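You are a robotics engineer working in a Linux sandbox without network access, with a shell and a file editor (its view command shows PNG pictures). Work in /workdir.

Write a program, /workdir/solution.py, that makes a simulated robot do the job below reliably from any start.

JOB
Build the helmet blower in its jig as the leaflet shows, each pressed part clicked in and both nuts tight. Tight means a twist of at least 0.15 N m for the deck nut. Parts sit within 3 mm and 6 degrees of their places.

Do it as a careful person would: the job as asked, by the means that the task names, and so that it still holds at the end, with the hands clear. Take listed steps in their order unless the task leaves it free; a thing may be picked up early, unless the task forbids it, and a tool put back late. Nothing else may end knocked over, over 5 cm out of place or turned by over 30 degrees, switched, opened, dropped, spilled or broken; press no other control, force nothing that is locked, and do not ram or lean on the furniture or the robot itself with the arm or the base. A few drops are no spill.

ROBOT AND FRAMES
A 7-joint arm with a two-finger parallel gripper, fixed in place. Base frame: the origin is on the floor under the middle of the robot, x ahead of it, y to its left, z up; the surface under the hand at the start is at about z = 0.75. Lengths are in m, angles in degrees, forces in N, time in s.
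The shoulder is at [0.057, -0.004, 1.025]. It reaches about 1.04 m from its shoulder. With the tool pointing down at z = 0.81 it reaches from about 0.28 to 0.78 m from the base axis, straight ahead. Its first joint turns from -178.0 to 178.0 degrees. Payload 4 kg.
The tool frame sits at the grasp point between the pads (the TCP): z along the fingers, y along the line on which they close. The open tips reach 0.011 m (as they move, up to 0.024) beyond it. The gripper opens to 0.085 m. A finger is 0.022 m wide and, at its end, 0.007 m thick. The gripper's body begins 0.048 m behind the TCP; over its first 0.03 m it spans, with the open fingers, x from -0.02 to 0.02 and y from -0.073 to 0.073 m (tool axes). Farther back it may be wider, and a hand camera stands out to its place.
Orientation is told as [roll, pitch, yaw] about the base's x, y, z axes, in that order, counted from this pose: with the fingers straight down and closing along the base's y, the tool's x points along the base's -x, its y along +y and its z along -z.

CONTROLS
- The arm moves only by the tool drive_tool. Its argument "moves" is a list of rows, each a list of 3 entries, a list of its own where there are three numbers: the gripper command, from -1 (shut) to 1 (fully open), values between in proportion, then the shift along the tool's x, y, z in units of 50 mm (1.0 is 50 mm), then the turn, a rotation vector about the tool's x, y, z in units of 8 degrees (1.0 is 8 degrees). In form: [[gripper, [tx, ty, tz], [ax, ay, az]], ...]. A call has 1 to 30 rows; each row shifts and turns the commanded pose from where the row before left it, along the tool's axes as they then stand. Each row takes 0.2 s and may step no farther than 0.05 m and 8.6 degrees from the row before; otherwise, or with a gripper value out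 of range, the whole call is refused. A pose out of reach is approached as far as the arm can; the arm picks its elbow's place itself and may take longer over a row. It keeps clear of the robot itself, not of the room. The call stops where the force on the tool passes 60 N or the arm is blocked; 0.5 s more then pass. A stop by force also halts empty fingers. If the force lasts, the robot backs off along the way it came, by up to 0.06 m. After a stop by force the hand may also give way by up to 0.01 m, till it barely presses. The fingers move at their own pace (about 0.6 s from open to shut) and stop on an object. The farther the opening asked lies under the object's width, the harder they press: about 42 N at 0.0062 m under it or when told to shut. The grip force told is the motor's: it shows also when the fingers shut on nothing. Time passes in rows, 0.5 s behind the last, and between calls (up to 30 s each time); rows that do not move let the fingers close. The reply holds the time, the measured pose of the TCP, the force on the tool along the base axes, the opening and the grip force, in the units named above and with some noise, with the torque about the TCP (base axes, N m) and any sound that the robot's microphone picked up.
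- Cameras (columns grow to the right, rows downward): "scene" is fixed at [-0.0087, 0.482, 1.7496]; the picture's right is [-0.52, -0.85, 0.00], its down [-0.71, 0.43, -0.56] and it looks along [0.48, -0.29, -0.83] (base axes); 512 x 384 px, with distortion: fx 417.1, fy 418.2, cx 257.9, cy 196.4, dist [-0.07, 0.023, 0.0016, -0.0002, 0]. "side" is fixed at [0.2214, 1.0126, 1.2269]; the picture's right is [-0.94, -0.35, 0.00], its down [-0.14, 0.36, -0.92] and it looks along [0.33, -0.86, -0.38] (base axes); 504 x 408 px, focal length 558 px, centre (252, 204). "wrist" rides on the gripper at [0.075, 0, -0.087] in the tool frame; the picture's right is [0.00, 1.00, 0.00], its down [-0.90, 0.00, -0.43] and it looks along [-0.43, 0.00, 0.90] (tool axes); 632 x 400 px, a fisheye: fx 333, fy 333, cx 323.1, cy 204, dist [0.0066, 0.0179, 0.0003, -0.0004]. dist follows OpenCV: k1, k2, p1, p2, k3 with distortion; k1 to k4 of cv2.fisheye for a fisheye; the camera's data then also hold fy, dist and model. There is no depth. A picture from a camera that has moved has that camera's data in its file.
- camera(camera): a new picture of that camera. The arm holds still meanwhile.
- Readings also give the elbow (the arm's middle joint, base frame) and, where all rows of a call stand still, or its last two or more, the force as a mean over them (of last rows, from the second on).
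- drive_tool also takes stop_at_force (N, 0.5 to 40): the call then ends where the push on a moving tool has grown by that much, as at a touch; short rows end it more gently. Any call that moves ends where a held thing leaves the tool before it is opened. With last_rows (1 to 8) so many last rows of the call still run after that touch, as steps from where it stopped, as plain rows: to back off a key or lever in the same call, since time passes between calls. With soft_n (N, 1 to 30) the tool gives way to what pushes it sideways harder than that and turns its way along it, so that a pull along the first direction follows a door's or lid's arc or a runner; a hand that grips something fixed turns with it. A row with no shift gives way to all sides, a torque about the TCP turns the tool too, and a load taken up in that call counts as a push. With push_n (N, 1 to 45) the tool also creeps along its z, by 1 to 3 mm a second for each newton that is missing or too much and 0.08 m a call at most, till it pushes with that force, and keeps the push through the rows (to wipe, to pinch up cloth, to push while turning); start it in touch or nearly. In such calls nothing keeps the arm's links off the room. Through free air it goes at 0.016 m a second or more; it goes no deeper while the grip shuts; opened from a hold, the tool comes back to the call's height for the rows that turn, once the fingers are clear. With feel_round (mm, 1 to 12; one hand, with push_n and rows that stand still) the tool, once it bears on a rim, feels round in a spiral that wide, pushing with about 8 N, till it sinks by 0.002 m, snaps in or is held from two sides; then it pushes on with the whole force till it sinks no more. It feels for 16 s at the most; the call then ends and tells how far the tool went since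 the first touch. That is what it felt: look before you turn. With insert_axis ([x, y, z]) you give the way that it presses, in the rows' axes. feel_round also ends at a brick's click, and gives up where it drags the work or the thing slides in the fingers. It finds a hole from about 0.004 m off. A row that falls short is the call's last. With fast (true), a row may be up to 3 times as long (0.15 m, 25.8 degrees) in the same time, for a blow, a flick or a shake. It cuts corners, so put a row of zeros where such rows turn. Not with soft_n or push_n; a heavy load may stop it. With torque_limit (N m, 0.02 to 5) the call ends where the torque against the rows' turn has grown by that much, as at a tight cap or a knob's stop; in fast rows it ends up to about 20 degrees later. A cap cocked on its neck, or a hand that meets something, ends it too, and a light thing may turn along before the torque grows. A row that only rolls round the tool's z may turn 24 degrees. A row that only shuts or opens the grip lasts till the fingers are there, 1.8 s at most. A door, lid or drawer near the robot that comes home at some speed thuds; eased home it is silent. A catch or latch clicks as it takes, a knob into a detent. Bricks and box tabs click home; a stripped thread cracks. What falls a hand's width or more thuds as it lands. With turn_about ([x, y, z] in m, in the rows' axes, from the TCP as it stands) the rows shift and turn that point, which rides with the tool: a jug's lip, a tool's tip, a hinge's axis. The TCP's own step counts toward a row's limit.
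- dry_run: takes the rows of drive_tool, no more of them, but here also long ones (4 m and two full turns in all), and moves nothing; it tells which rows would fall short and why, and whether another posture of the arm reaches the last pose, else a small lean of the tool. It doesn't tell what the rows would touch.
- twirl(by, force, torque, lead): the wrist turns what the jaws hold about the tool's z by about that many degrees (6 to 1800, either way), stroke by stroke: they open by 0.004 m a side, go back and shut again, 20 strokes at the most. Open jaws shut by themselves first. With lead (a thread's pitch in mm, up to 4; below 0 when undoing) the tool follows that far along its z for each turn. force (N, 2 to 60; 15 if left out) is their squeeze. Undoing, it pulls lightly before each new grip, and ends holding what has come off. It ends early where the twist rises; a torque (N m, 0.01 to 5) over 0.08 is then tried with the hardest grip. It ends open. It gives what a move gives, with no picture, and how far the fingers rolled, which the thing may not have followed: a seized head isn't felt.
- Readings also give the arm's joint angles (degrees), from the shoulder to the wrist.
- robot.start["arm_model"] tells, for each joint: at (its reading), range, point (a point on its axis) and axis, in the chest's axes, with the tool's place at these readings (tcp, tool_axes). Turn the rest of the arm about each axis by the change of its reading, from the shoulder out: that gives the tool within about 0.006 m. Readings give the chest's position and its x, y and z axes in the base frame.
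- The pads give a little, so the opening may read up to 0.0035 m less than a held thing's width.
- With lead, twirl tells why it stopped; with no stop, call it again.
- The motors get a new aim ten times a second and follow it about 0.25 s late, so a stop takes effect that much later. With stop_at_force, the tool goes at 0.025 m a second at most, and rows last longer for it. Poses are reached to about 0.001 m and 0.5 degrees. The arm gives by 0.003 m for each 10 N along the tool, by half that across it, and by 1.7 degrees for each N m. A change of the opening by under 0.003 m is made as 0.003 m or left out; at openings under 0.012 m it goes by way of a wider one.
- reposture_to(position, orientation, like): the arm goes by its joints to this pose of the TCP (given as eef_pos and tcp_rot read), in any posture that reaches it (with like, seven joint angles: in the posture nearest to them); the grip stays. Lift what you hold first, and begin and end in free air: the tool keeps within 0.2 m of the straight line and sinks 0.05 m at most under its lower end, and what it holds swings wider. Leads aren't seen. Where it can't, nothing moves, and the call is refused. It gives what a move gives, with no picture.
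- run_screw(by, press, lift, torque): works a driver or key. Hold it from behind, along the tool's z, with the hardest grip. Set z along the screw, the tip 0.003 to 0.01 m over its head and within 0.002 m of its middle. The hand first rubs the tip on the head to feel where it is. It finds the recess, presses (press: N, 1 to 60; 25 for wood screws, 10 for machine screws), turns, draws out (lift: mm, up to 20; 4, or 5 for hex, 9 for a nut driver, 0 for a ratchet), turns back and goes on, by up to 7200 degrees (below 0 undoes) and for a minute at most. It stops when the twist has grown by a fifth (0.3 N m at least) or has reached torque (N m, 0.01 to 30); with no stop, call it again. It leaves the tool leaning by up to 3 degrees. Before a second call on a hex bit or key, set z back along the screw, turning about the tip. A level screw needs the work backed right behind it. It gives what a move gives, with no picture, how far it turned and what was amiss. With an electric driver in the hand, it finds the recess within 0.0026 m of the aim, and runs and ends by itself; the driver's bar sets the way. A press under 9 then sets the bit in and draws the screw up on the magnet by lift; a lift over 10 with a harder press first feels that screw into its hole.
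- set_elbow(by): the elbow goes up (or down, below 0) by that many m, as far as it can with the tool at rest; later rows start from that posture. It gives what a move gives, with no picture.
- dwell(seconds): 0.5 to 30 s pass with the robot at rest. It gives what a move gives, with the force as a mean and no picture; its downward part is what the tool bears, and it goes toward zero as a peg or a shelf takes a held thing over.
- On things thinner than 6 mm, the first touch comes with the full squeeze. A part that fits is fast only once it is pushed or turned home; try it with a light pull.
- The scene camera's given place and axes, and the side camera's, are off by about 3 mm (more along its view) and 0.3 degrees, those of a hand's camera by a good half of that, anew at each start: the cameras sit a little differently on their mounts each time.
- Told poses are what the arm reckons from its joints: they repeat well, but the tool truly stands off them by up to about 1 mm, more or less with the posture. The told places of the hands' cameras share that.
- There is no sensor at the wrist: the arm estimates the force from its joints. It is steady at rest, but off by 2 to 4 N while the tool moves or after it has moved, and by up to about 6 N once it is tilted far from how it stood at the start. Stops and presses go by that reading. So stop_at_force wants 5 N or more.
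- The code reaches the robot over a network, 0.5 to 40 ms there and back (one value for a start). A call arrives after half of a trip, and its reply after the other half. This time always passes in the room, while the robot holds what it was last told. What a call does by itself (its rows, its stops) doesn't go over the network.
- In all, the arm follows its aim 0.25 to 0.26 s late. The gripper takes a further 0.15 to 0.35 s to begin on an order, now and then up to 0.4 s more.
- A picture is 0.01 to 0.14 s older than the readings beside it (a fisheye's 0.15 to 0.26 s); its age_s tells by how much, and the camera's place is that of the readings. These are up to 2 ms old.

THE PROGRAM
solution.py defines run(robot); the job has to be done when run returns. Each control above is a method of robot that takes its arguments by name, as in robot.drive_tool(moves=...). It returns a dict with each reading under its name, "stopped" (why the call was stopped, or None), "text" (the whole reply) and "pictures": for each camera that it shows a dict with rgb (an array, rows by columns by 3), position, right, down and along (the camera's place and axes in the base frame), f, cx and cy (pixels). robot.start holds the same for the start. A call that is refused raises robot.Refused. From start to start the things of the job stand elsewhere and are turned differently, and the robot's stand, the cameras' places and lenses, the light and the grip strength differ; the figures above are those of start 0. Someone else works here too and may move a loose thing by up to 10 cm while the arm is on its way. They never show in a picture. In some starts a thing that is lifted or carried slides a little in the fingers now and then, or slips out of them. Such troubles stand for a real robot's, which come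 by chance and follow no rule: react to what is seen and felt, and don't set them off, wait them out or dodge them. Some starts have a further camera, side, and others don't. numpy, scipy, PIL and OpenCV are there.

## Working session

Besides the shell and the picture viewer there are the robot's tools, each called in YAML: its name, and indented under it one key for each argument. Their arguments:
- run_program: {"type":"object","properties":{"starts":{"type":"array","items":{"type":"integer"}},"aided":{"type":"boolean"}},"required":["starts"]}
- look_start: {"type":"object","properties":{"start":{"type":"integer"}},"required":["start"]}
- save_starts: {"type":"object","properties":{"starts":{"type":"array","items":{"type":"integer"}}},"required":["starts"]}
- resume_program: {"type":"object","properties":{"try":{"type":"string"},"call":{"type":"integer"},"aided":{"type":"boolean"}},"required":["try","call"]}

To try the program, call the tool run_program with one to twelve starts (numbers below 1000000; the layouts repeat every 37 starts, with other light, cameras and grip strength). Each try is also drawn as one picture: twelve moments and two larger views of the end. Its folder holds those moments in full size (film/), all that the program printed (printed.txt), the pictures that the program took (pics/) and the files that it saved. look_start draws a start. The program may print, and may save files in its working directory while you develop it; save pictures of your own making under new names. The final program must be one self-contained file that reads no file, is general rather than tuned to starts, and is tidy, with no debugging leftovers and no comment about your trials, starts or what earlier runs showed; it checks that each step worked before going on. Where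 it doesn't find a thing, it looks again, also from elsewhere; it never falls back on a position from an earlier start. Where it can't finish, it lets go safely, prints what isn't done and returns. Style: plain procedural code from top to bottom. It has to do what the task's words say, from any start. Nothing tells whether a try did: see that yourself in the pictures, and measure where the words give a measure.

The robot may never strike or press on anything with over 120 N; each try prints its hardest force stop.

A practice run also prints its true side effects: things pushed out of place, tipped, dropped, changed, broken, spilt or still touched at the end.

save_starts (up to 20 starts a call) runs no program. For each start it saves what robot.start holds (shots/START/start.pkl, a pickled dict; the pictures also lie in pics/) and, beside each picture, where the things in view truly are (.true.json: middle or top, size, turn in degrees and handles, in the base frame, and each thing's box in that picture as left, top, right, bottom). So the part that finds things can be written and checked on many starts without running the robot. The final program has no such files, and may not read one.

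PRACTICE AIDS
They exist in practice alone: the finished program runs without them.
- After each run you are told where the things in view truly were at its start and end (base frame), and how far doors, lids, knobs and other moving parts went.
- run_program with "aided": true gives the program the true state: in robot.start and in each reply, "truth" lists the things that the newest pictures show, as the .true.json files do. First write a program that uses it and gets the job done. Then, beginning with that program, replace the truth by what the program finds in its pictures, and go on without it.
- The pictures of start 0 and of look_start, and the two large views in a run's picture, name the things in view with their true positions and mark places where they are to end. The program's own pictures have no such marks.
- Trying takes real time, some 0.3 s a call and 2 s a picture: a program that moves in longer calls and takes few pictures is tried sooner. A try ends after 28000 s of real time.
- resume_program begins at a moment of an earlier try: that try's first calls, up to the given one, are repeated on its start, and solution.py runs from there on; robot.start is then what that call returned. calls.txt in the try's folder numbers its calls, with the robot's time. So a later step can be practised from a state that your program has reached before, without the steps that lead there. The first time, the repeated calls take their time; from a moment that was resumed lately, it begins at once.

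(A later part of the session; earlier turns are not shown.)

```bash
cd /workdir && ls -la . src dev runs && cat src/10_geometry.py src/20_models.py
```

```text
.:
total 80
drwxr-xr-x  9 agent agent  4096 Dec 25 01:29 .
drwxr-xr-x 22 root  root   4096 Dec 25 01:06 ..
drwxr-xr-x  2 agent agent  4096 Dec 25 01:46 dev
drwxr-xr-x  2 agent agent  4096 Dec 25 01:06 pics
drwxr-xr-x 12 agent agent  4096 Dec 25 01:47 runs
drwxr-xr-x 42 agent agent  4096 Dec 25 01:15 shots
-rw-r--r--  1 agent agent 37280 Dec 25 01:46 solution.py
drwxr-xr-x  2 agent agent  4096 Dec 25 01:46 src
drwxr-xr-x  3 agent agent  4096 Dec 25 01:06 start0
drwxr-xr-x  2 agent agent  4096 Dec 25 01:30 tmp

dev:
total 60
drwxr-xr-x 2 agent agent 4096 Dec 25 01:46 .
drwxr-xr-x 9 agent agent 4096 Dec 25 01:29 ..
-rw-r--r-- 1 agent agent  259 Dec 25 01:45 build.py
-rw-r--r-- 1 agent agent  627 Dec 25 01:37 core.py
-rw-r--r-- 1 agent agent 2144 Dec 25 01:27 geo.py
-rw-r--r-- 1 agent agent 2447 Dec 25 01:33 hand0.py
-rw-r--r-- 1 agent agent 1950 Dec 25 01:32 jig0.py
-rw-r--r-- 1 agent agent 1527 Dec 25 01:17 lib0.py
-rw-r--r-- 1 agent agent 1172 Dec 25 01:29 m1.py
-rw-r--r-- 1 agent agent 2013 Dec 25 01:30 m2.py
-rw-r--r-- 1 agent agent 4559 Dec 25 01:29 measure.py
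-rw-r--r-- 1 agent agent  846 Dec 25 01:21 mont.py
-rw-r--r-- 1 agent agent 1660 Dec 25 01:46 w_log.py
-rw-r--r-- 1 agent agent  600 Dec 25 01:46 x_survey.py

runs:
total 48
drwxr-xr-x 12 agent agent 4096 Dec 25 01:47 .
drwxr-xr-x  9 agent agent 4096 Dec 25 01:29 ..
drwxr-xr-x  4 agent agent 4096 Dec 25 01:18 003_start0
drwxr-xr-x  4 agent agent 4096 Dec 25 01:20 004_start16
drwxr-xr-x  4 agent agent 4096 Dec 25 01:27 005_start16
drwxr-xr-x  4 agent agent 4096 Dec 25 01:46 006_start0
drwxr-xr-x  4 agent agent 4096 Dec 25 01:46 006_start10
drwxr-xr-x  4 agent agent 4096 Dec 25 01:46 006_start23
drwxr-xr-x  4 agent agent 4096 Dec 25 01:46 006_start7
drwxr-xr-x  4 agent agent 4096 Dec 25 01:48 007_start10
drwxr-xr-x  4 agent agent 4096 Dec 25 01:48 007_start23
drwxr-xr-x  4 agent agent 4096 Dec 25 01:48 007_start7

src:
total 56
drwxr-xr-x 2 agent agent 4096 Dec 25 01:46 .
drwxr-xr-x 9 agent agent 4096 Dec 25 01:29 ..
-rw-r--r-- 1 agent agent 7644 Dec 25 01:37 10_geometry.py
-rw-r--r-- 1 agent agent 5750 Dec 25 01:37 20_models.py
-rw-r--r-- 1 agent agent 4545 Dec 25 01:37 30_arm.py
-rw-r--r-- 1 agent agent 9035 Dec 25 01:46 40_vision.py
-rw-r--r-- 1 agent agent 2701 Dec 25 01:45 45_search.py
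-rw-r--r-- 1 agent agent 3351 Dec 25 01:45 50_travel.py
-rw-r--r-- 1 agent agent 1990 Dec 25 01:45 60_survey.py
import functools
import itertools
import types

import cv2
import numpy as np
from scipy.spatial.transform import Rotation

MM = 0.001
UP = np.array([0.0, 0.0, 1.0])
BENCH_HEIGHT = 0.75


# ---------------------------------------------------------------- poses (4 x 4, base frame, m)

def pose(p=(0, 0, 0), R=None):
    T = np.eye(4)
    T[:3, 3] = p
    if R is not None:
        T[:3, :3] = R
    return T


def shift(x=0.0, y=0.0, z=0.0):
    return pose((x, y, z))


def turn(axis, degrees):
    """A turn about 'x', 'y' or 'z'."""
    T = np.eye(4)
    i, j = {"x": (1, 2), "y": (2, 0), "z": (0, 1)}[axis]
    T[i, i] = T[j, j] = np.cos(np.radians(degrees))
    T[j, i] = np.sin(np.radians(degrees))
    T[i, j] = -T[j, i]
    return T


def twist(v):
    """The pose of a shift (m) and a rotation vector (radians)."""
    return pose(v[:3], Rotation.from_rotvec(v[3:]).as_matrix())


def untwist(T):
    return np.r_[T[:3, 3], Rotation.from_matrix(T[:3, :3]).as_rotvec()]


def inv(T):
    return pose(-T[:3, :3].T @ T[:3, 3], T[:3, :3].T)


def apply(T, points):
    return np.asarray(points) @ T[:3, :3].T + T[:3, 3]


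def norm(v):
    return np.sqrt(np.sum(np.square(v), axis=-1))


def unit(v):
    return v / (norm(v)[..., None] + 1e-12)


def wrap(degrees):
    return (degrees + 180.0) % 360.0 - 180.0


def heading(v):
    return np.degrees(np.arctan2(v[1], v[0]))


def angle_between(a, b):
    return np.degrees(np.arccos(np.clip(np.dot(unit(a), unit(b)), -1, 1)))


# ---------------------------------------------------------------- shapes

def box(dx, dy, z0, z1, at=(0, 0), corner=0.0, wall=0.0):
    """An upright prism with rounded corners, hollow if it has a wall. Sizes are given in mm."""
    return np.array([at[0], at[1], z0, z1, dx / 2, dy / 2, corner, wall]) * MM


def rod(diameter, z0, z1, at=(0, 0), wall=0.0):
    return box(diameter, diameter, z0, z1, at, diameter / 2, wall)


def outline(prism, inset, step):
    """Points round a prism's section, and the outward normals there."""
    x, y, _, _, hx, hy, corner, _ = prism
    r = max(corner - inset, 0.0)
    a, b = hx - inset - r, hy - inset - r
    points, normals = [], []
    for quarter, (sx, sy) in enumerate(((1, 1), (-1, 1), (-1, -1), (1, -1))):
        n = int(np.ceil(r * np.pi / 2 / step)) + 1 if r > 1e-6 else 0
        angles = (quarter + (np.arange(n) + 0.5) / max(n, 1)) * np.pi / 2
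        arc = np.c_[np.cos(angles), np.sin(angles)]
        points.append([x + sx * a, y + sy * b] + r * arc)
        normals.append(arc)
        side = np.array([(0, 1), (-1, 0), (0, -1), (1, 0)][quarter], float)
        half, out = (a, b + r) if quarter % 2 == 0 else (b, a + r)
        n = int(round(2 * half / step))
        along = ((np.arange(n) + 0.5) / max(n, 1) * 2 - 1) * half
        points.append([x, y] + side * out + along[:, None] * [-side[1], side[0]])
        normals.append(np.tile(side, (n, 1)))
    return np.vstack(points), np.vstack(normals)


def section_distance(prism, x, y):
    """Signed distance in the plane from a prism's outer outline."""
    qx = np.abs(x - prism[0]) - prism[4] + prism[6]
    qy = np.abs(y - prism[1]) - prism[5] + prism[6]
    return np.hypot(np.maximum(qx, 0), np.maximum(qy, 0)) + np.minimum(np.maximum(qx, qy), 0) - prism[6]


def distance(solids, points):
    """Signed distance of points from a set of prisms, in the prisms' frame."""
    best = np.full(points.shape[:-1], np.inf)
    for prism in solids:
        d = section_distance(prism, points[..., 0], points[..., 1])
        if prism[7]:
            d = np.abs(d + prism[7] / 2) - prism[7] / 2
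        h = np.maximum(prism[2] - points[..., 2], points[..., 2] - prism[3])
        best = np.minimum(best, np.hypot(np.maximum(d, 0), np.maximum(h, 0)) + np.minimum(np.maximum(d, h), 0))
    return best


def hidden(solids, points, eye, margin=-0.15 * MM):
    """Which points the prisms hide from the eye; all in the prisms' frame."""
    out = np.zeros(len(points), bool)
    if not len(solids) or not len(points):
        return out
    way = eye - points
    way[np.abs(way) < 1e-9] = 1e-9
    s = np.asarray(solids)
    low = np.c_[s[:, 0] - s[:, 4], s[:, 1] - s[:, 5], s[:, 2]] - margin
    high = np.c_[s[:, 0] + s[:, 4], s[:, 1] + s[:, 5], s[:, 3]] + margin
    ta, tb = (low[:, None] - points) / way, (high[:, None] - points) / way
    t0 = np.maximum(np.minimum(ta, tb).max(2), 0)
    t1 = np.minimum(np.maximum(ta, tb).min(2), 1)
    k, i = np.nonzero(t0 < t1)
    t = t0[k, i] + np.linspace(0, 1, 7)[:, None] * (t1[k, i] - t0[k, i])
    d = section_distance(s[k].T, points[i, 0] + t * way[i, 0], points[i, 1] + t * way[i, 1])
    out[i[(d.min(0) < margin) & ((s[k, 7] == 0) | (d.max(0) > -s[k, 7] - margin))]] = True
    return out


def line_samples(a, b, step):
    n = max(1, int(round(norm(b - a) / step)))
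    points = a + ((np.arange(n) + 0.5) / n)[:, None] * (b - a)
    return points, np.tile(unit(b - a), (n, 1))


def shape(drawn, holes=(), lines=(), plain=(), bulk=(), step=2.0):
    """A thing's model. drawn: prisms whose edges show; holes: rims on a face; lines: further edges (mm);
    plain: prisms that hide things but show no edges; bulk: prisms that only the hand has to keep clear of."""
    step *= MM
    edges = [line_samples(np.array(a) * MM, np.array(b) * MM, step) for a, b in lines]
    rims = [(p, 0.0, p[2:4]) for p in drawn] + [(p, p[7], p[2:4]) for p in drawn if p[7]]
    for prism, inset, heights in rims + [(p, 0.0, p[3:4]) for p in holes]:
        xy, n = outline(prism, inset, step)
        for z in heights:
            edges.append((np.c_[xy, np.full(len(xy), z)], np.c_[-n[:, 1], n[:, 0], np.zeros(len(xy))]))
        if prism[6] <= inset and len(heights) == 2:
            for sx, sy in itertools.product((-1, 1), repeat=2):
                c = prism[:2] + [sx * (prism[4] - inset), sy * (prism[5] - inset)]
                edges.append(line_samples(np.r_[c, prism[2]], np.r_[c, prism[3]], step))
    room = list(drawn) + list(plain) + list(bulk)
    skin = []
    for prism in room:
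        xy = outline(prism, 0.0, max(4 * MM, prism[4] / 8))[0]
        for z in np.linspace(prism[2], prism[3], 2 + int((prism[3] - prism[2]) / 0.012)):
            skin.append(np.c_[xy, np.full(len(xy), z)])
    skin = np.vstack(skin)
    middle = (skin.min(0) + skin.max(0)) / 2
    return dict(points=np.vstack([e[0] for e in edges]), tangents=np.vstack([e[1] for e in edges]),
                rounded=[p for p in drawn if p[6] > 0], solids=list(drawn) + list(plain), room=room,
                step=step, skin=skin, middle=middle, reach=norm(skin - middle).max())


def visible_edges(model, eye):
    """The points and tangents of the edges and outlines that an eye sees, in the model's frame."""
    edges = [(model["points"], model["tangents"])]
    for x, y, z0, z1, hx, hy, r, _ in model["rounded"]:
        for sx, sy in itertools.product((-1, 1), repeat=2):
            cx, cy = x + sx * (hx - r), y + sy * (hy - r)
            far = np.hypot(eye[0] - cx, eye[1] - cy)
            if far > r * 1.05:
                for side in (-1, 1):
                    a = np.arctan2(eye[1] - cy, eye[0] - cx) + side * np.arccos(r / far)
                    if np.cos(a) * sx > 0 and np.sin(a) * sy > 0:
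                        c = [cx + r * np.cos(a), cy + r * np.sin(a)]
                        edges.append(line_samples(np.array(c + [z0]), np.array(c + [z1]), model["step"]))
    points, tangents = np.vstack([e[0] for e in edges]), np.vstack([e[1] for e in edges])
    keep = ~hidden(model["solids"], points, eye) & (np.abs((unit(eye - points) * tangents).sum(1)) < 0.97)
    return points[keep], tangents[keep]


# ---------------------------------------------------------------- the parts (mm, z up from the foot)

def fan_blades():
    lines = []
    for k in range(8):
        T = turn("z", 45 * k)
        c = [apply(T, p) for p in ((9, -4, 1), (26.5, -4, 1), (26.5, 4, 11), (9, 4, 11))]
        lines += [(c[0], c[1]), (c[1], c[2]), (c[2], c[3])]
    return lines


def filter_panel():
    lines = []
    for x in (-6, 6):
        c = [(x, -31, 4), (x, 31, 4), (x, 31, 44), (x, -31, 44)]
        lines += list(zip(c, c[1:] + c[:1]))
    return lines


CORNERS = [(70, 47), (-70, 47), (70, -47), (-70, -47)]
STUDS = [(52, 0), (-52, 0)]
SLOTS = [(71, 0), (-71, 0)]
TIMER_AT, CUTOUT_AT = (30, -44), (-30, -44)
FLOOR, RIM, DECK_TOP = 4.0, 18.0, 62.0

SHAPES = {
    "base": shape([box(170, 124.2, 0, RIM, corner=12.5, wall=3.3), rod(37, FLOOR, 11.8, wall=3.3),
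                   box(27.8, 25.8, FLOOR, 11.8, TIMER_AT, wall=2.55), box(29.7, 19.8, FLOOR, 11.8, CUTOUT_AT, wall=2.55)]
                  + [box(17.9, 75.8, FLOOR, 16, at, wall=2.55) for at in SLOTS]
                  + [rod(5.5, FLOOR, 71, at) for at in STUDS]
                  + [box(101.5, 9.6, 0, 11.6, (0, y)) for y in (-65.7, 65.7)]
                  + [box(9.6, 31.8, 0, 11.6, (x, 0)) for x in (-90.7, 90.7)],
                  plain=[box(169, 123, 0, FLOOR, corner=12.5)], step=3.5),
    "stand": shape([box(17.6, 75.8, 0, 9.5, wall=2.5)]),
    "motor": shape([rod(29.2, 0, 28), rod(5, 28, 41.5)], step=1.5),
    "fan": shape([rod(18, 12, 21)], lines=fan_blades(), plain=[rod(18, 0, 12)], bulk=[rod(54, 0, 12)], step=1.5),
    "filter": shape([box(12, 70, 0, 48)], lines=filter_panel()),
    "timer": shape([box(21.4, 19.6, 0, 39.8), rod(5.8, 39.8, 68.8)], step=1.5),
    "cutout": shape([box(23.4, 13.6, 0, 27.7)], step=1.5),
    "deck": shape([box(170.3, 124.2, 0, 44, corner=12.6), rod(50, 44, 59, wall=4.1)]
                  + [rod(6.6, 44, 53, at) for at in CORNERS],
                  holes=[rod(6.2, 0, 44, at) for at in STUDS] + [rod(6.6, 0, 44, TIMER_AT), rod(31, 0, 44)], step=3.0),
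    "nut": shape([rod(22, 0, 12)], holes=[rod(5.2, 0, 12), rod(5.2, 0, 0)], step=1.2),
    "wheel": shape([rod(22.8, 0, 11.5)], holes=[rod(20, 0, 14)], plain=[rod(19.5, 11, 13.8)], step=1.2),
    "heater": shape([rod(41.5, 0, 30, wall=6.2)], step=1.5),
    "duct": shape([rod(57, 0, 90, wall=3.25)]),
    "guard": shape([rod(56.6, 8, 18.5, wall=7.1), rod(50, 0, 8, wall=3.8)], bulk=[rod(40, 18, 31), rod(20, 31, 36)],
                   step=1.5),
    "prop": shape([rod(13.1, 0, 72), rod(17.6, 76, 80.5)], plain=[rod(13, 72, 84)], step=1.5),
}

# The bench round the jig, in the jig's frame: x along the mat, y away from the robot, z up from the mat.
MAT = box(882, 165, -6, 0)
BENCH = [(np.eye(4), shape([MAT], plain=[box(1250, 460, -40, -6, (0, -95)), box(1250, 500, -40, -12, (0, 385))], step=5)),
         (shift(-0.408, 0.102, -0.006) @ turn("x", -30), shape([box(430, 10, 0, 310, (0, 5))], step=20)),
         (np.eye(4), shape([rod(76, -10, 52, (205, 158)), box(50, 60, -10, 22, (265, 150)),
                            box(100, 180, -10, 4, (330, 185)), box(230, 180, -10, 12, (530, 200)),
                            rod(290, -10, 290, (215, 385)), box(150, 200, -10, 140, (-75, 390)),
                            box(260, 260, -10, 200, (540, 410))], step=20))]


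# ---------------------------------------------------------------- the hand (tool frame)

WIDEST = 0.085
CAMERA_AT = np.array([0.075, 0.0, -0.087])


def fingertip(opening):
    """How far the tips stand out beyond the TCP at this opening."""
    return np.sqrt(0.0575 ** 2 - (opening / 2 - 0.0057) ** 2) - 0.033


def link(a, b, width, thickness):
    d = b - a
    return (shift(0, *a * MM) @ turn("x", -np.degrees(np.arctan2(*d))),
            [box(width, thickness, -0.3 * thickness, norm(d) + 0.3 * thickness)])


def fingers(opening):
    """The two finger linkages as (pose, prisms)."""
    half, tip = opening / MM / 2, fingertip(opening) / MM
    root, pivot = np.array([13.2, -77.5]), np.array([half + 7.5, tip - 44.5])
    swing = np.arctan2(37, 44) - np.arctan2(*(pivot - root))
    outer = pivot + [18, -6.5]
    crank = np.array([30.6, -83.5]) + 31.7 * np.array([np.cos(swing - 0.12), np.sin(swing - 0.12)])
    out = [(np.eye(4), [box(22, 7, tip - 37.5, tip, (0, s * (half + 3.5))) for s in (1, -1)]
            + [box(15, 7, tip - 42, tip - 10, (0, s * (half + 10))) for s in (1, -1)])]
    for m in (np.array([1, 1]), np.array([-1, 1])):
        out += [link(m * pivot, m * outer, 27, 12), link(m * root, m * pivot, 39, 12), link(m * outer, m * crank, 27, 11)]
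    return out


HAND_BODY = [(np.eye(4), [box(28, 40, -100, -49), box(32, 80, -100, -62), rod(76, -140, -100),
                          box(24, 30, -122, -83, (-41, 0)), box(50, 96, -166, -141, (55, 0)), rod(92, -320, -140)]),
             (pose(CAMERA_AT) @ turn("y", -25.5), [box(28, 28, -27, 1)])]


def surface(bodies, step):
    """Points on the sides and lower ends of the hand's prisms."""
    out = []
    for T, prisms in bodies:
        for p in prisms:
            xy = np.vstack([outline(p, 0.0, step)[0], p[:2] + (p[4:6] - 0.3 * p[6]) * [(1, 1), (1, -1), (-1, 1), (-1, -1)]])
            out += [apply(T, np.c_[xy, np.full(len(xy), z)]) for z in np.linspace(p[2], p[3], 2 + int((p[3] - p[2]) / step))]
            for inset in np.arange(step, min(p[4:6]), step):
                xy = outline(p, inset, step)[0]
                out.append(apply(T, np.c_[xy, np.full(len(xy), p[3])]))
    return np.vstack(out)


@functools.lru_cache(maxsize=None)
def hand_points(opening_mm):
    linkage = fingers(opening_mm * MM)
    return np.vstack([surface(linkage[:1], 3 * MM), surface(linkage[1:], 6 * MM), surface(HAND_BODY, 10 * MM)])
```

```bash
cd /workdir && cat src/30_arm.py src/40_vision.py src/45_search.py
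```

```text
# ---------------------------------------------------------------- the arm

# What the program knows: the last reading, the commanded pose and opening, the jig, the parts, what is held.
S = types.SimpleNamespace()
DOWN = pose(R=np.diag([-1.0, 1.0, -1.0]))


class Trouble(Exception):
    """A step went wrong in a way that asks for a new look and another try."""


def take_reading(reply):
    S.reply = reply
    S.tool = pose(reply["eef_pos"], Rotation.from_euler("xyz", reply["tcp_rot"], degrees=True).as_matrix()) @ DOWN
    S.width = reply["gripper_width"]
    return reply


def begin(robot):
    S.robot = robot
    take_reading(robot.start)
    S.aim, S.opening = S.tool, WIDEST
    arm = robot.start["arm_model"]
    point = np.array(arm["point"])
    S.shoulder = np.r_[point[0, :2], point[1, 2]] + robot.start["chest position"]
    S.upper_arm, S.forearm = norm(point[3] - point[1]), norm(point[5] - point[3])
    S.hand_length = norm(arm["tcp"] - point[5])
    S.mount = np.eye(4)
    S.jig, S.parts, S.held, S.hold = None, [], None, None


def azimuth(p):
    return heading(p[:2] - S.shoulder[:2])


def lean_and_wrist(T):
    """A tool pose as its lean from straight down (a rotation vector) and the wrist's turn in degrees,
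    which is 0 with the camera on the side away from the robot."""
    axis = np.cross(-UP, T[:3, 2])
    lean = unit(axis) * np.arctan2(norm(axis), -T[2, 2])
    level = Rotation.from_rotvec(-lean).apply(T[:3, 0])
    return lean, wrap(heading(level) - azimuth(T[:3, 3]))


def tool_at(p, wrist=0.0, lean=(0.0, 0.0, 0.0)):
    p = np.asarray(p, float)
    return twist(np.r_[p, lean]) @ turn("z", azimuth(p) + wrist + 180) @ DOWN


def strain(T):
    """0 for an easy pose of the arm, growing toward its limits, infinite beyond them."""
    to_wrist = T[:3, 3] - S.hand_length * T[:3, 2] - S.shoulder
    d, flat = norm(to_wrist), norm(to_wrist[:2])
    longest = S.upper_arm + S.forearm - 0.012
    if not 0.29 < d < longest or flat < 0.22:
        return np.inf
    droop = np.arccos((S.forearm ** 2 + d * d - S.upper_arm ** 2) / (2 * S.forearm * d))
    slope = np.arctan2(to_wrist[2], flat) - droop
    bend = angle_between(np.r_[to_wrist[:2] / flat * np.cos(slope), np.sin(slope)], T[:3, 2])
    lean, wrist = lean_and_wrist(T)
    widest = 165 - 0.8 * np.degrees(norm(lean))
    if bend > 110 or abs(wrist) > widest:
        return np.inf
    return (wrist / widest) ** 4 + max(0.0, d - longest + 0.02) / 0.02 + max(0.0, bend - 95) / 15


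def between(a, b, step, spin):
    """Poses from a to b: a straight line, with the wrist turning the way that its joint allows."""
    (lean_a, wrist_a), (lean_b, wrist_b) = lean_and_wrist(a), lean_and_wrist(b)
    if abs(wrist_a - wrist_b) > 340:
        wrist_b = wrist_a + wrap(wrist_b - wrist_a)
    yaw_a = azimuth(a[:3, 3]) + wrist_a
    yaw = wrap(azimuth(b[:3, 3]) - azimuth(a[:3, 3])) + wrist_b - wrist_a
    whole = np.degrees(norm(lean_b - lean_a)) + abs(yaw)
    n = max(1, int(np.ceil(max(norm(b[:3, 3] - a[:3, 3]) / step, whole / spin))))
    return [twist(np.r_[a[:3, 3] + f * (b[:3, 3] - a[:3, 3]), lean_a + f * (lean_b - lean_a)])
            @ turn("z", yaw_a + f * yaw + 180) @ DOWN for f in np.arange(1, n + 1) / n]


def row(step=np.eye(4)):
    v = untwist(step)
    return [float(np.clip(2 * S.opening / WIDEST - 1, -1, 1)), (v[:3] / 0.05).tolist(), (np.degrees(v[3:]) / 8).tolist()]


def fell_short(reply):
    return bool(reply["stopped"]) or "out of reach" in reply["text"]


def move(*goals, step=0.045, settle=0, **options):
    """Drives through the goals in turn. Returns whether the tool got there unhindered."""
    path = [S.aim]
    for goal in goals:
        path += between(path[-1], goal, step, 8.0)
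    path += [path[-1]] * settle
    for i in range(1, len(path), 30):
        part = path[i - 1:i + 30]
        reply = take_reading(S.robot.drive_tool(moves=[row(inv(a) @ b) for a, b in zip(part, part[1:])], **options))
        miss = untwist(inv(part[-1]) @ S.tool)
        if fell_short(reply) or norm(miss[:3]) > 0.004 or norm(miss[3:]) > 0.04:
            S.aim = S.tool
            return False
        S.aim = part[-1] @ twist(0.25 * miss)
    return True


def stay(rows=1, **options):
    """A call whose rows stand still."""
    reply = take_reading(S.robot.drive_tool(moves=[row()] * rows, **options))
    if options or reply["stopped"]:
        S.aim = S.tool
    return reply


def set_opening(opening):
    S.opening = opening
    return stay()


def raised(T, height):
    return shift(0, 0, height) @ T


# ---------------------------------------------------------------- pictures

def project(view, points):
    """Pixels of points given in the camera's frame."""
    x, y, z = points[..., 0], points[..., 1], points[..., 2]
    k = view["dist"]
    if view["model"] == "fisheye":
        r = np.hypot(x, y) + 1e-12
        t = np.arctan2(r, z)
        t2 = t * t
        s = t * (1 + t2 * (k[0] + t2 * (k[1] + t2 * (k[2] + t2 * k[3])))) / r
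        a, b = x * s, y * s
    else:
        a, b = np.clip(x / np.maximum(z, 1e-3), -1.2, 1.2), np.clip(y / np.maximum(z, 1e-3), -1.2, 1.2)
        r2 = a * a + b * b
        s = 1 + r2 * (k[0] + r2 * (k[1] + r2 * k[4]))
        a, b = a * s + 2 * k[2] * a * b + k[3] * (r2 + 2 * a * a), b * s + k[2] * (r2 + 2 * b * b) + 2 * k[3] * a * b
    return np.stack([view["f"] * a + view["cx"], view["fy"] * b + view["cy"]], -1)


def make_view(picture):
    view = {"fy": picture["f"], "dist": np.zeros(5), "model": "radial", **picture}
    axes = Rotation.from_matrix(np.array([picture["right"], picture["down"], picture["along"]], float).T)
    view["told"] = view["T"] = pose(picture["position"], axes.as_matrix())
    view["image"] = cv2.GaussianBlur(16 * np.sqrt(np.asarray(picture["rgb"], np.float32)), (0, 0), 0.6)
    view["hand"] = []
    return view


def look():
    """A picture from the wrist camera, with the camera's place corrected and the fingers' places noted."""
    view = make_view(S.robot.camera(camera="wrist")["pictures"]["wrist"])
    view["T"], view["tool"] = view["told"] @ S.mount, S.tool
    view["hand"] = [(S.tool @ T, prisms) for T, prisms in fingers(S.width)]
    return view


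def sample(image, pixels):
    pixels = pixels.astype(np.float32)
    return cv2.remap(image, pixels[..., 0], pixels[..., 1], cv2.INTER_LINEAR, borderMode=cv2.BORDER_REPLICATE)


def in_sight(view, points, blockers):
    """Which points (base frame) lie in the picture with no finger or other thing in the way."""
    eye = view["T"][:3, 3]
    pixels = project(view, apply(inv(view["T"]), points))
    ok = np.all((pixels > 6) & (pixels < np.array(view["image"].shape[1::-1]) - 7), axis=1)
    nearer = points + 3 * MM * unit(eye - points)
    for T, prisms in view["hand"] + blockers:
        i = np.nonzero(ok)[0]
        back = inv(T)
        ok[i] = ~hidden(prisms, apply(back, nearer[i]), apply(back, eye), 1.0 * MM)
    return ok


def blockers_near(point, skip=()):
    return [(T, model["solids"]) for T, model in things(skip)
            if norm(apply(T, model["middle"]) - point) < model["reach"] + 0.15]


def things(skip=()):
    """Pose and model of all that stands on the bench, as far as it is known."""
    known = [part for part in S.parts if part.T is not None and part is not S.held and part.name not in skip]
    return [(part.T, SHAPES[part.kind]) for part in known]


# ---------------------------------------------------------------- fitting models to edges

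def edges_in_view(model, T, view, blockers):
    points, tangents = visible_edges(model, apply(inv(T), view["T"][:3, 3]))
    ok = in_sight(view, apply(T, points), blockers)
    return points[ok], tangents[ok]


def nearest_edges(view, pixels, normals, span):
    """How far along its normal each pixel lies from an edge in the picture, and how clear that edge is."""
    s = np.arange(-span - 1, span + 1.01, 0.5)
    line = pixels[:, None] + s[None, :, None] * normals[:, None]
    side = np.c_[-normals[:, 1], normals[:, 0]][:, None]
    profile = sum(sample(view["image"], line + o * side) for o in (-1.2, 0, 1.2)) / 3
    slope = norm(profile[:, 2:] - profile[:, :-2])
    mid = slope[:, 1:-1]
    merit = ((mid >= slope[:, :-2]) & (mid > slope[:, 2:])) * mid / (mid + 6) * np.exp(-(s[2:-2] / span) ** 2)
    i, k = np.arange(len(pixels)), merit.argmax(1)
    a, b, c = slope[i, k], slope[i, k + 1], slope[i, k + 2]
    offset = s[k + 2] + np.clip(0.25 * (a - c) / np.minimum(a - 2 * b + c, -1e-6), -0.5, 0.5)
    return offset, (merit[i, k] > 0) * b * b / (b * b + 25)


def edge_equations(view, points, tangents, span):
    """For edge points in the base frame: their misses in pixels, their weights, and the misses' gradients."""
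    back = inv(view["T"])
    pixels = project(view, apply(back, points))
    slopes = np.stack([project(view, apply(back, points + 1e-5 * e)) - pixels for e in np.eye(3)], 1) / 1e-5
    along = unit(np.einsum("ni,nij->nj", tangents, slopes))
    normals = np.c_[-along[:, 1], along[:, 0]]
    return (*nearest_edges(view, pixels, normals, span), np.einsum("nij,nj->ni", slopes, normals))


def robust_step(A, miss, weight, prior, offset, span):
    x = np.zeros(A.shape[1])
    for _ in range(4):
        w = weight / (1 + ((miss - A @ x) / (0.3 * span)) ** 2)
        x = np.linalg.solve((A.T * w) @ A + np.diag(prior ** -2.0), (A.T * w) @ miss - offset * prior ** -2.0)
    return x


def leeway(shifts_mm, turns_degrees):
    return np.r_[np.broadcast_to(shifts_mm, 3) * MM, np.radians(np.broadcast_to(turns_degrees, 3))]


def fit(model, guess, views, prior, blockers=(), spans=(6, 4, 3, 2, 1.5, 1.5), axes=np.eye(3)):
    """Draws a model from a guessed pose onto the edges in the views; prior is its leeway along and about the axes.
    Returns the pose and the share of the model's edges that the pictures bear out."""
    frame = pose(apply(guess, model["middle"]), axes)
    x, T, share = np.zeros(6), guess, 0.0
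    for span in spans:
        rows = []
        for view in views:
            points, tangents = edges_in_view(model, T, view, list(blockers))
            if len(points) > 8:
                points = apply(T, points)
                miss, weight, slope = edge_equations(view, points, tangents @ T[:3, :3].T, span)
                arm = points - apply(T, model["middle"])
                rows.append(np.c_[slope @ axes, np.cross(arm, slope) @ axes, miss, weight])
        if not rows:
            return guess, 0.0
        rows = np.vstack(rows)
        step = robust_step(rows[:, :6], rows[:, 6], rows[:, 7] * min(1.0, 150 / len(rows)), prior, x, span)
        share = np.mean(rows[:, 7] * np.exp(-((rows[:, 6] - rows[:, :6] @ step) / 1.0) ** 2))
        x += step
        T = frame @ twist(x) @ inv(frame) @ guess
    return T, share


def calibrate_camera(views, guess):
    """Finds the jig and the wrist camera's seat on its mount together, from several views of the base."""
    model, prior = SHAPES["base"], np.r_[leeway((20, 20, 1), (0.1, 0.1, 5)), leeway(2, 0.2)]
    x, T = np.zeros(12), guess
    for span in (6, 5, 4, 3, 2, 1.5, 1.5):
        rows = []
        for view in views:
            view["T"] = view["told"] @ twist(x[6:])
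            points, tangents = edges_in_view(model, T, view, [])
            points = apply(T, points)
            miss, weight, slope = edge_equations(view, points, tangents @ T[:3, :3].T, span)
            own, eye = view["T"][:3, :3], view["T"][:3, 3]
            rows.append(np.c_[slope, np.cross(points - T[:3, 3], slope),
                              -slope @ own, -np.cross(points - eye, slope) @ own, miss, weight])
        rows = np.vstack(rows)
        x += robust_step(rows[:, :12], rows[:, 12], rows[:, 13] * 500 / len(rows), prior, x, span)
        T = pose(guess[:3, 3] + x[:3], twist(x[:6])[:3, :3] @ guess[:3, :3])
    S.mount = twist(x[6:])
    for view in views:
        view["T"] = view["told"] @ S.mount
    return T


# ---------------------------------------------------------------- finding the jig

def guess_jig(view):
    """Where a view shows the long pale mat on the dark bench with the dark base at its middle: (score, pose)."""
    cell = 0.006
    u, v = np.meshgrid(np.arange(-1.1, 1.1, cell), np.arange(0.2, 0.85, cell))
    grey = cv2.GaussianBlur(np.log(view["image"].mean(2) + 10), (0, 0), 0.7)

    def line(rise, length, du, dv):
        mean = cv2.blur(rise, (int(length[0] / cell) | 1, int(length[1] / cell) | 1))
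        return np.roll(mean, (-round(dv / cell), -round(du / cell)), (0, 1))

    best = (-np.inf, None)
    for yaw in np.arange(0, 360, 1.5):
        frame = shift(*S.shoulder[:2], BENCH_HEIGHT + 0.006) @ turn("z", yaw)
        pixels = project(view, apply(inv(view["T"]) @ frame, np.dstack([u, v, 0 * u])))
        seen = np.all((pixels > 0) & (pixels < grey.shape[::-1]), axis=2)
        flat = np.where(seen, sample(grey, pixels), np.nan)
        rise_v, rise_u = (np.nan_to_num(np.clip((np.roll(flat, -1, a) - np.roll(flat, 1, a)) / 0.15, -1, 1)) for a in (0, 1))
        score = (2 * line(rise_v, (0.86, 0), 0, -0.083) - line(rise_v, (0.86, 0), 0, 0.083)
                 + 0.5 * (line(rise_u, (0, 0.15), -0.441, 0) - line(rise_u, (0, 0.15), 0.441, 0))
                 + 0.5 * (line(rise_u, (0, 0.11), 0.09, 0) - line(rise_u, (0, 0.11), -0.09, 0))
                 - line(np.abs(rise_v), (0.8, 0.08), 0, -0.16))
        score[(np.hypot(u, v) > 0.75) | (v < 0.3)] = -np.inf
        i = np.unravel_index(score.argmax(), score.shape)
        if score[i] > best[0]:
            best = (score[i], frame @ shift(u[i], v[i]))
    return best


# ---------------------------------------------------------------- searching for a model near a guess

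def edge_maps(view):
    """How clearly an edge of each of eight directions runs through or right by each pixel."""
    if "maps" not in view:
        smooth = cv2.GaussianBlur(view["image"], (0, 0), 0.7)
        gx, gy = cv2.Sobel(smooth, -1, 1, 0) / 8, cv2.Sobel(smooth, -1, 0, 1) / 8
        a, b = (gx * gx - gy * gy).sum(2), 2 * (gx * gy).sum(2)
        power, direction = np.hypot(a, b), np.arctan2(b, a) / 2
        clear = power / (power + max(4.0, 8 * np.median(power)))
        maps = [cv2.dilate(clear * np.cos(direction - k * np.pi / 8) ** 10, np.ones((3, 3))) for k in range(8)]
        view["maps"] = (255 * np.array([cv2.GaussianBlur(m.astype(np.float32), (0, 0), 0.7) for m in maps])).astype(np.uint8)
    return view["maps"]


def slide(model, T, views, shifts, blockers=(), most=90):
    """How well the model's edges meet those of the views, for each level shift of the pose T."""
    total, count = np.zeros(len(shifts)), 0.0
    for view in views:
        points, tangents = visible_edges(model, apply(inv(T), view["T"][:3, 3]))
        every = max(1, len(points) // most)
        points, tangents = apply(T, points[::every]), tangents[::every] @ T[:3, :3].T
        ok = in_sight(view, points, list(blockers))
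        if not ok.any():
            continue
        back, points = inv(view["T"]), points[ok]
        pixels = project(view, apply(back, points))
        dx, dy, along = ((project(view, apply(back, points + 1e-4 * d)) - pixels) / 1e-4
                         for d in (np.eye(3)[0], np.eye(3)[1], tangents[ok]))
        bins = np.round(np.arctan2(along[:, 0], -along[:, 1]) / (np.pi / 8)).astype(int) % 8
        maps = edge_maps(view)
        u, v = (np.clip(pixels[:, k, None] + dx[:, k, None] * shifts[:, 0] + dy[:, k, None] * shifts[:, 1] + 0.5,
                        0, maps.shape[2 - k] - 1).astype(int) for k in (0, 1))
        total += maps[bins[:, None], v, u].sum(0) / 255 / len(ok)
        count += ok.mean()
    return total / (count + 0.15)


def square_of_shifts(radius, cell):
    side = np.arange(-np.ceil(radius / cell), np.ceil(radius / cell) + 1) * cell
    return np.array(list(itertools.product(side, side)))


def best_match(model, guesses, views, radius, cell, blockers=()):
    """Slides each guessed pose about and returns the outcomes as (score, pose), best first."""
    shifts = square_of_shifts(radius, cell)
    found = []
    for T in guesses:
        scores = slide(model, T, views, shifts, blockers)
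        found.append((scores.max(), shift(*shifts[scores.argmax()]) @ T))
    return sorted(found, key=lambda item: -item[0])
```

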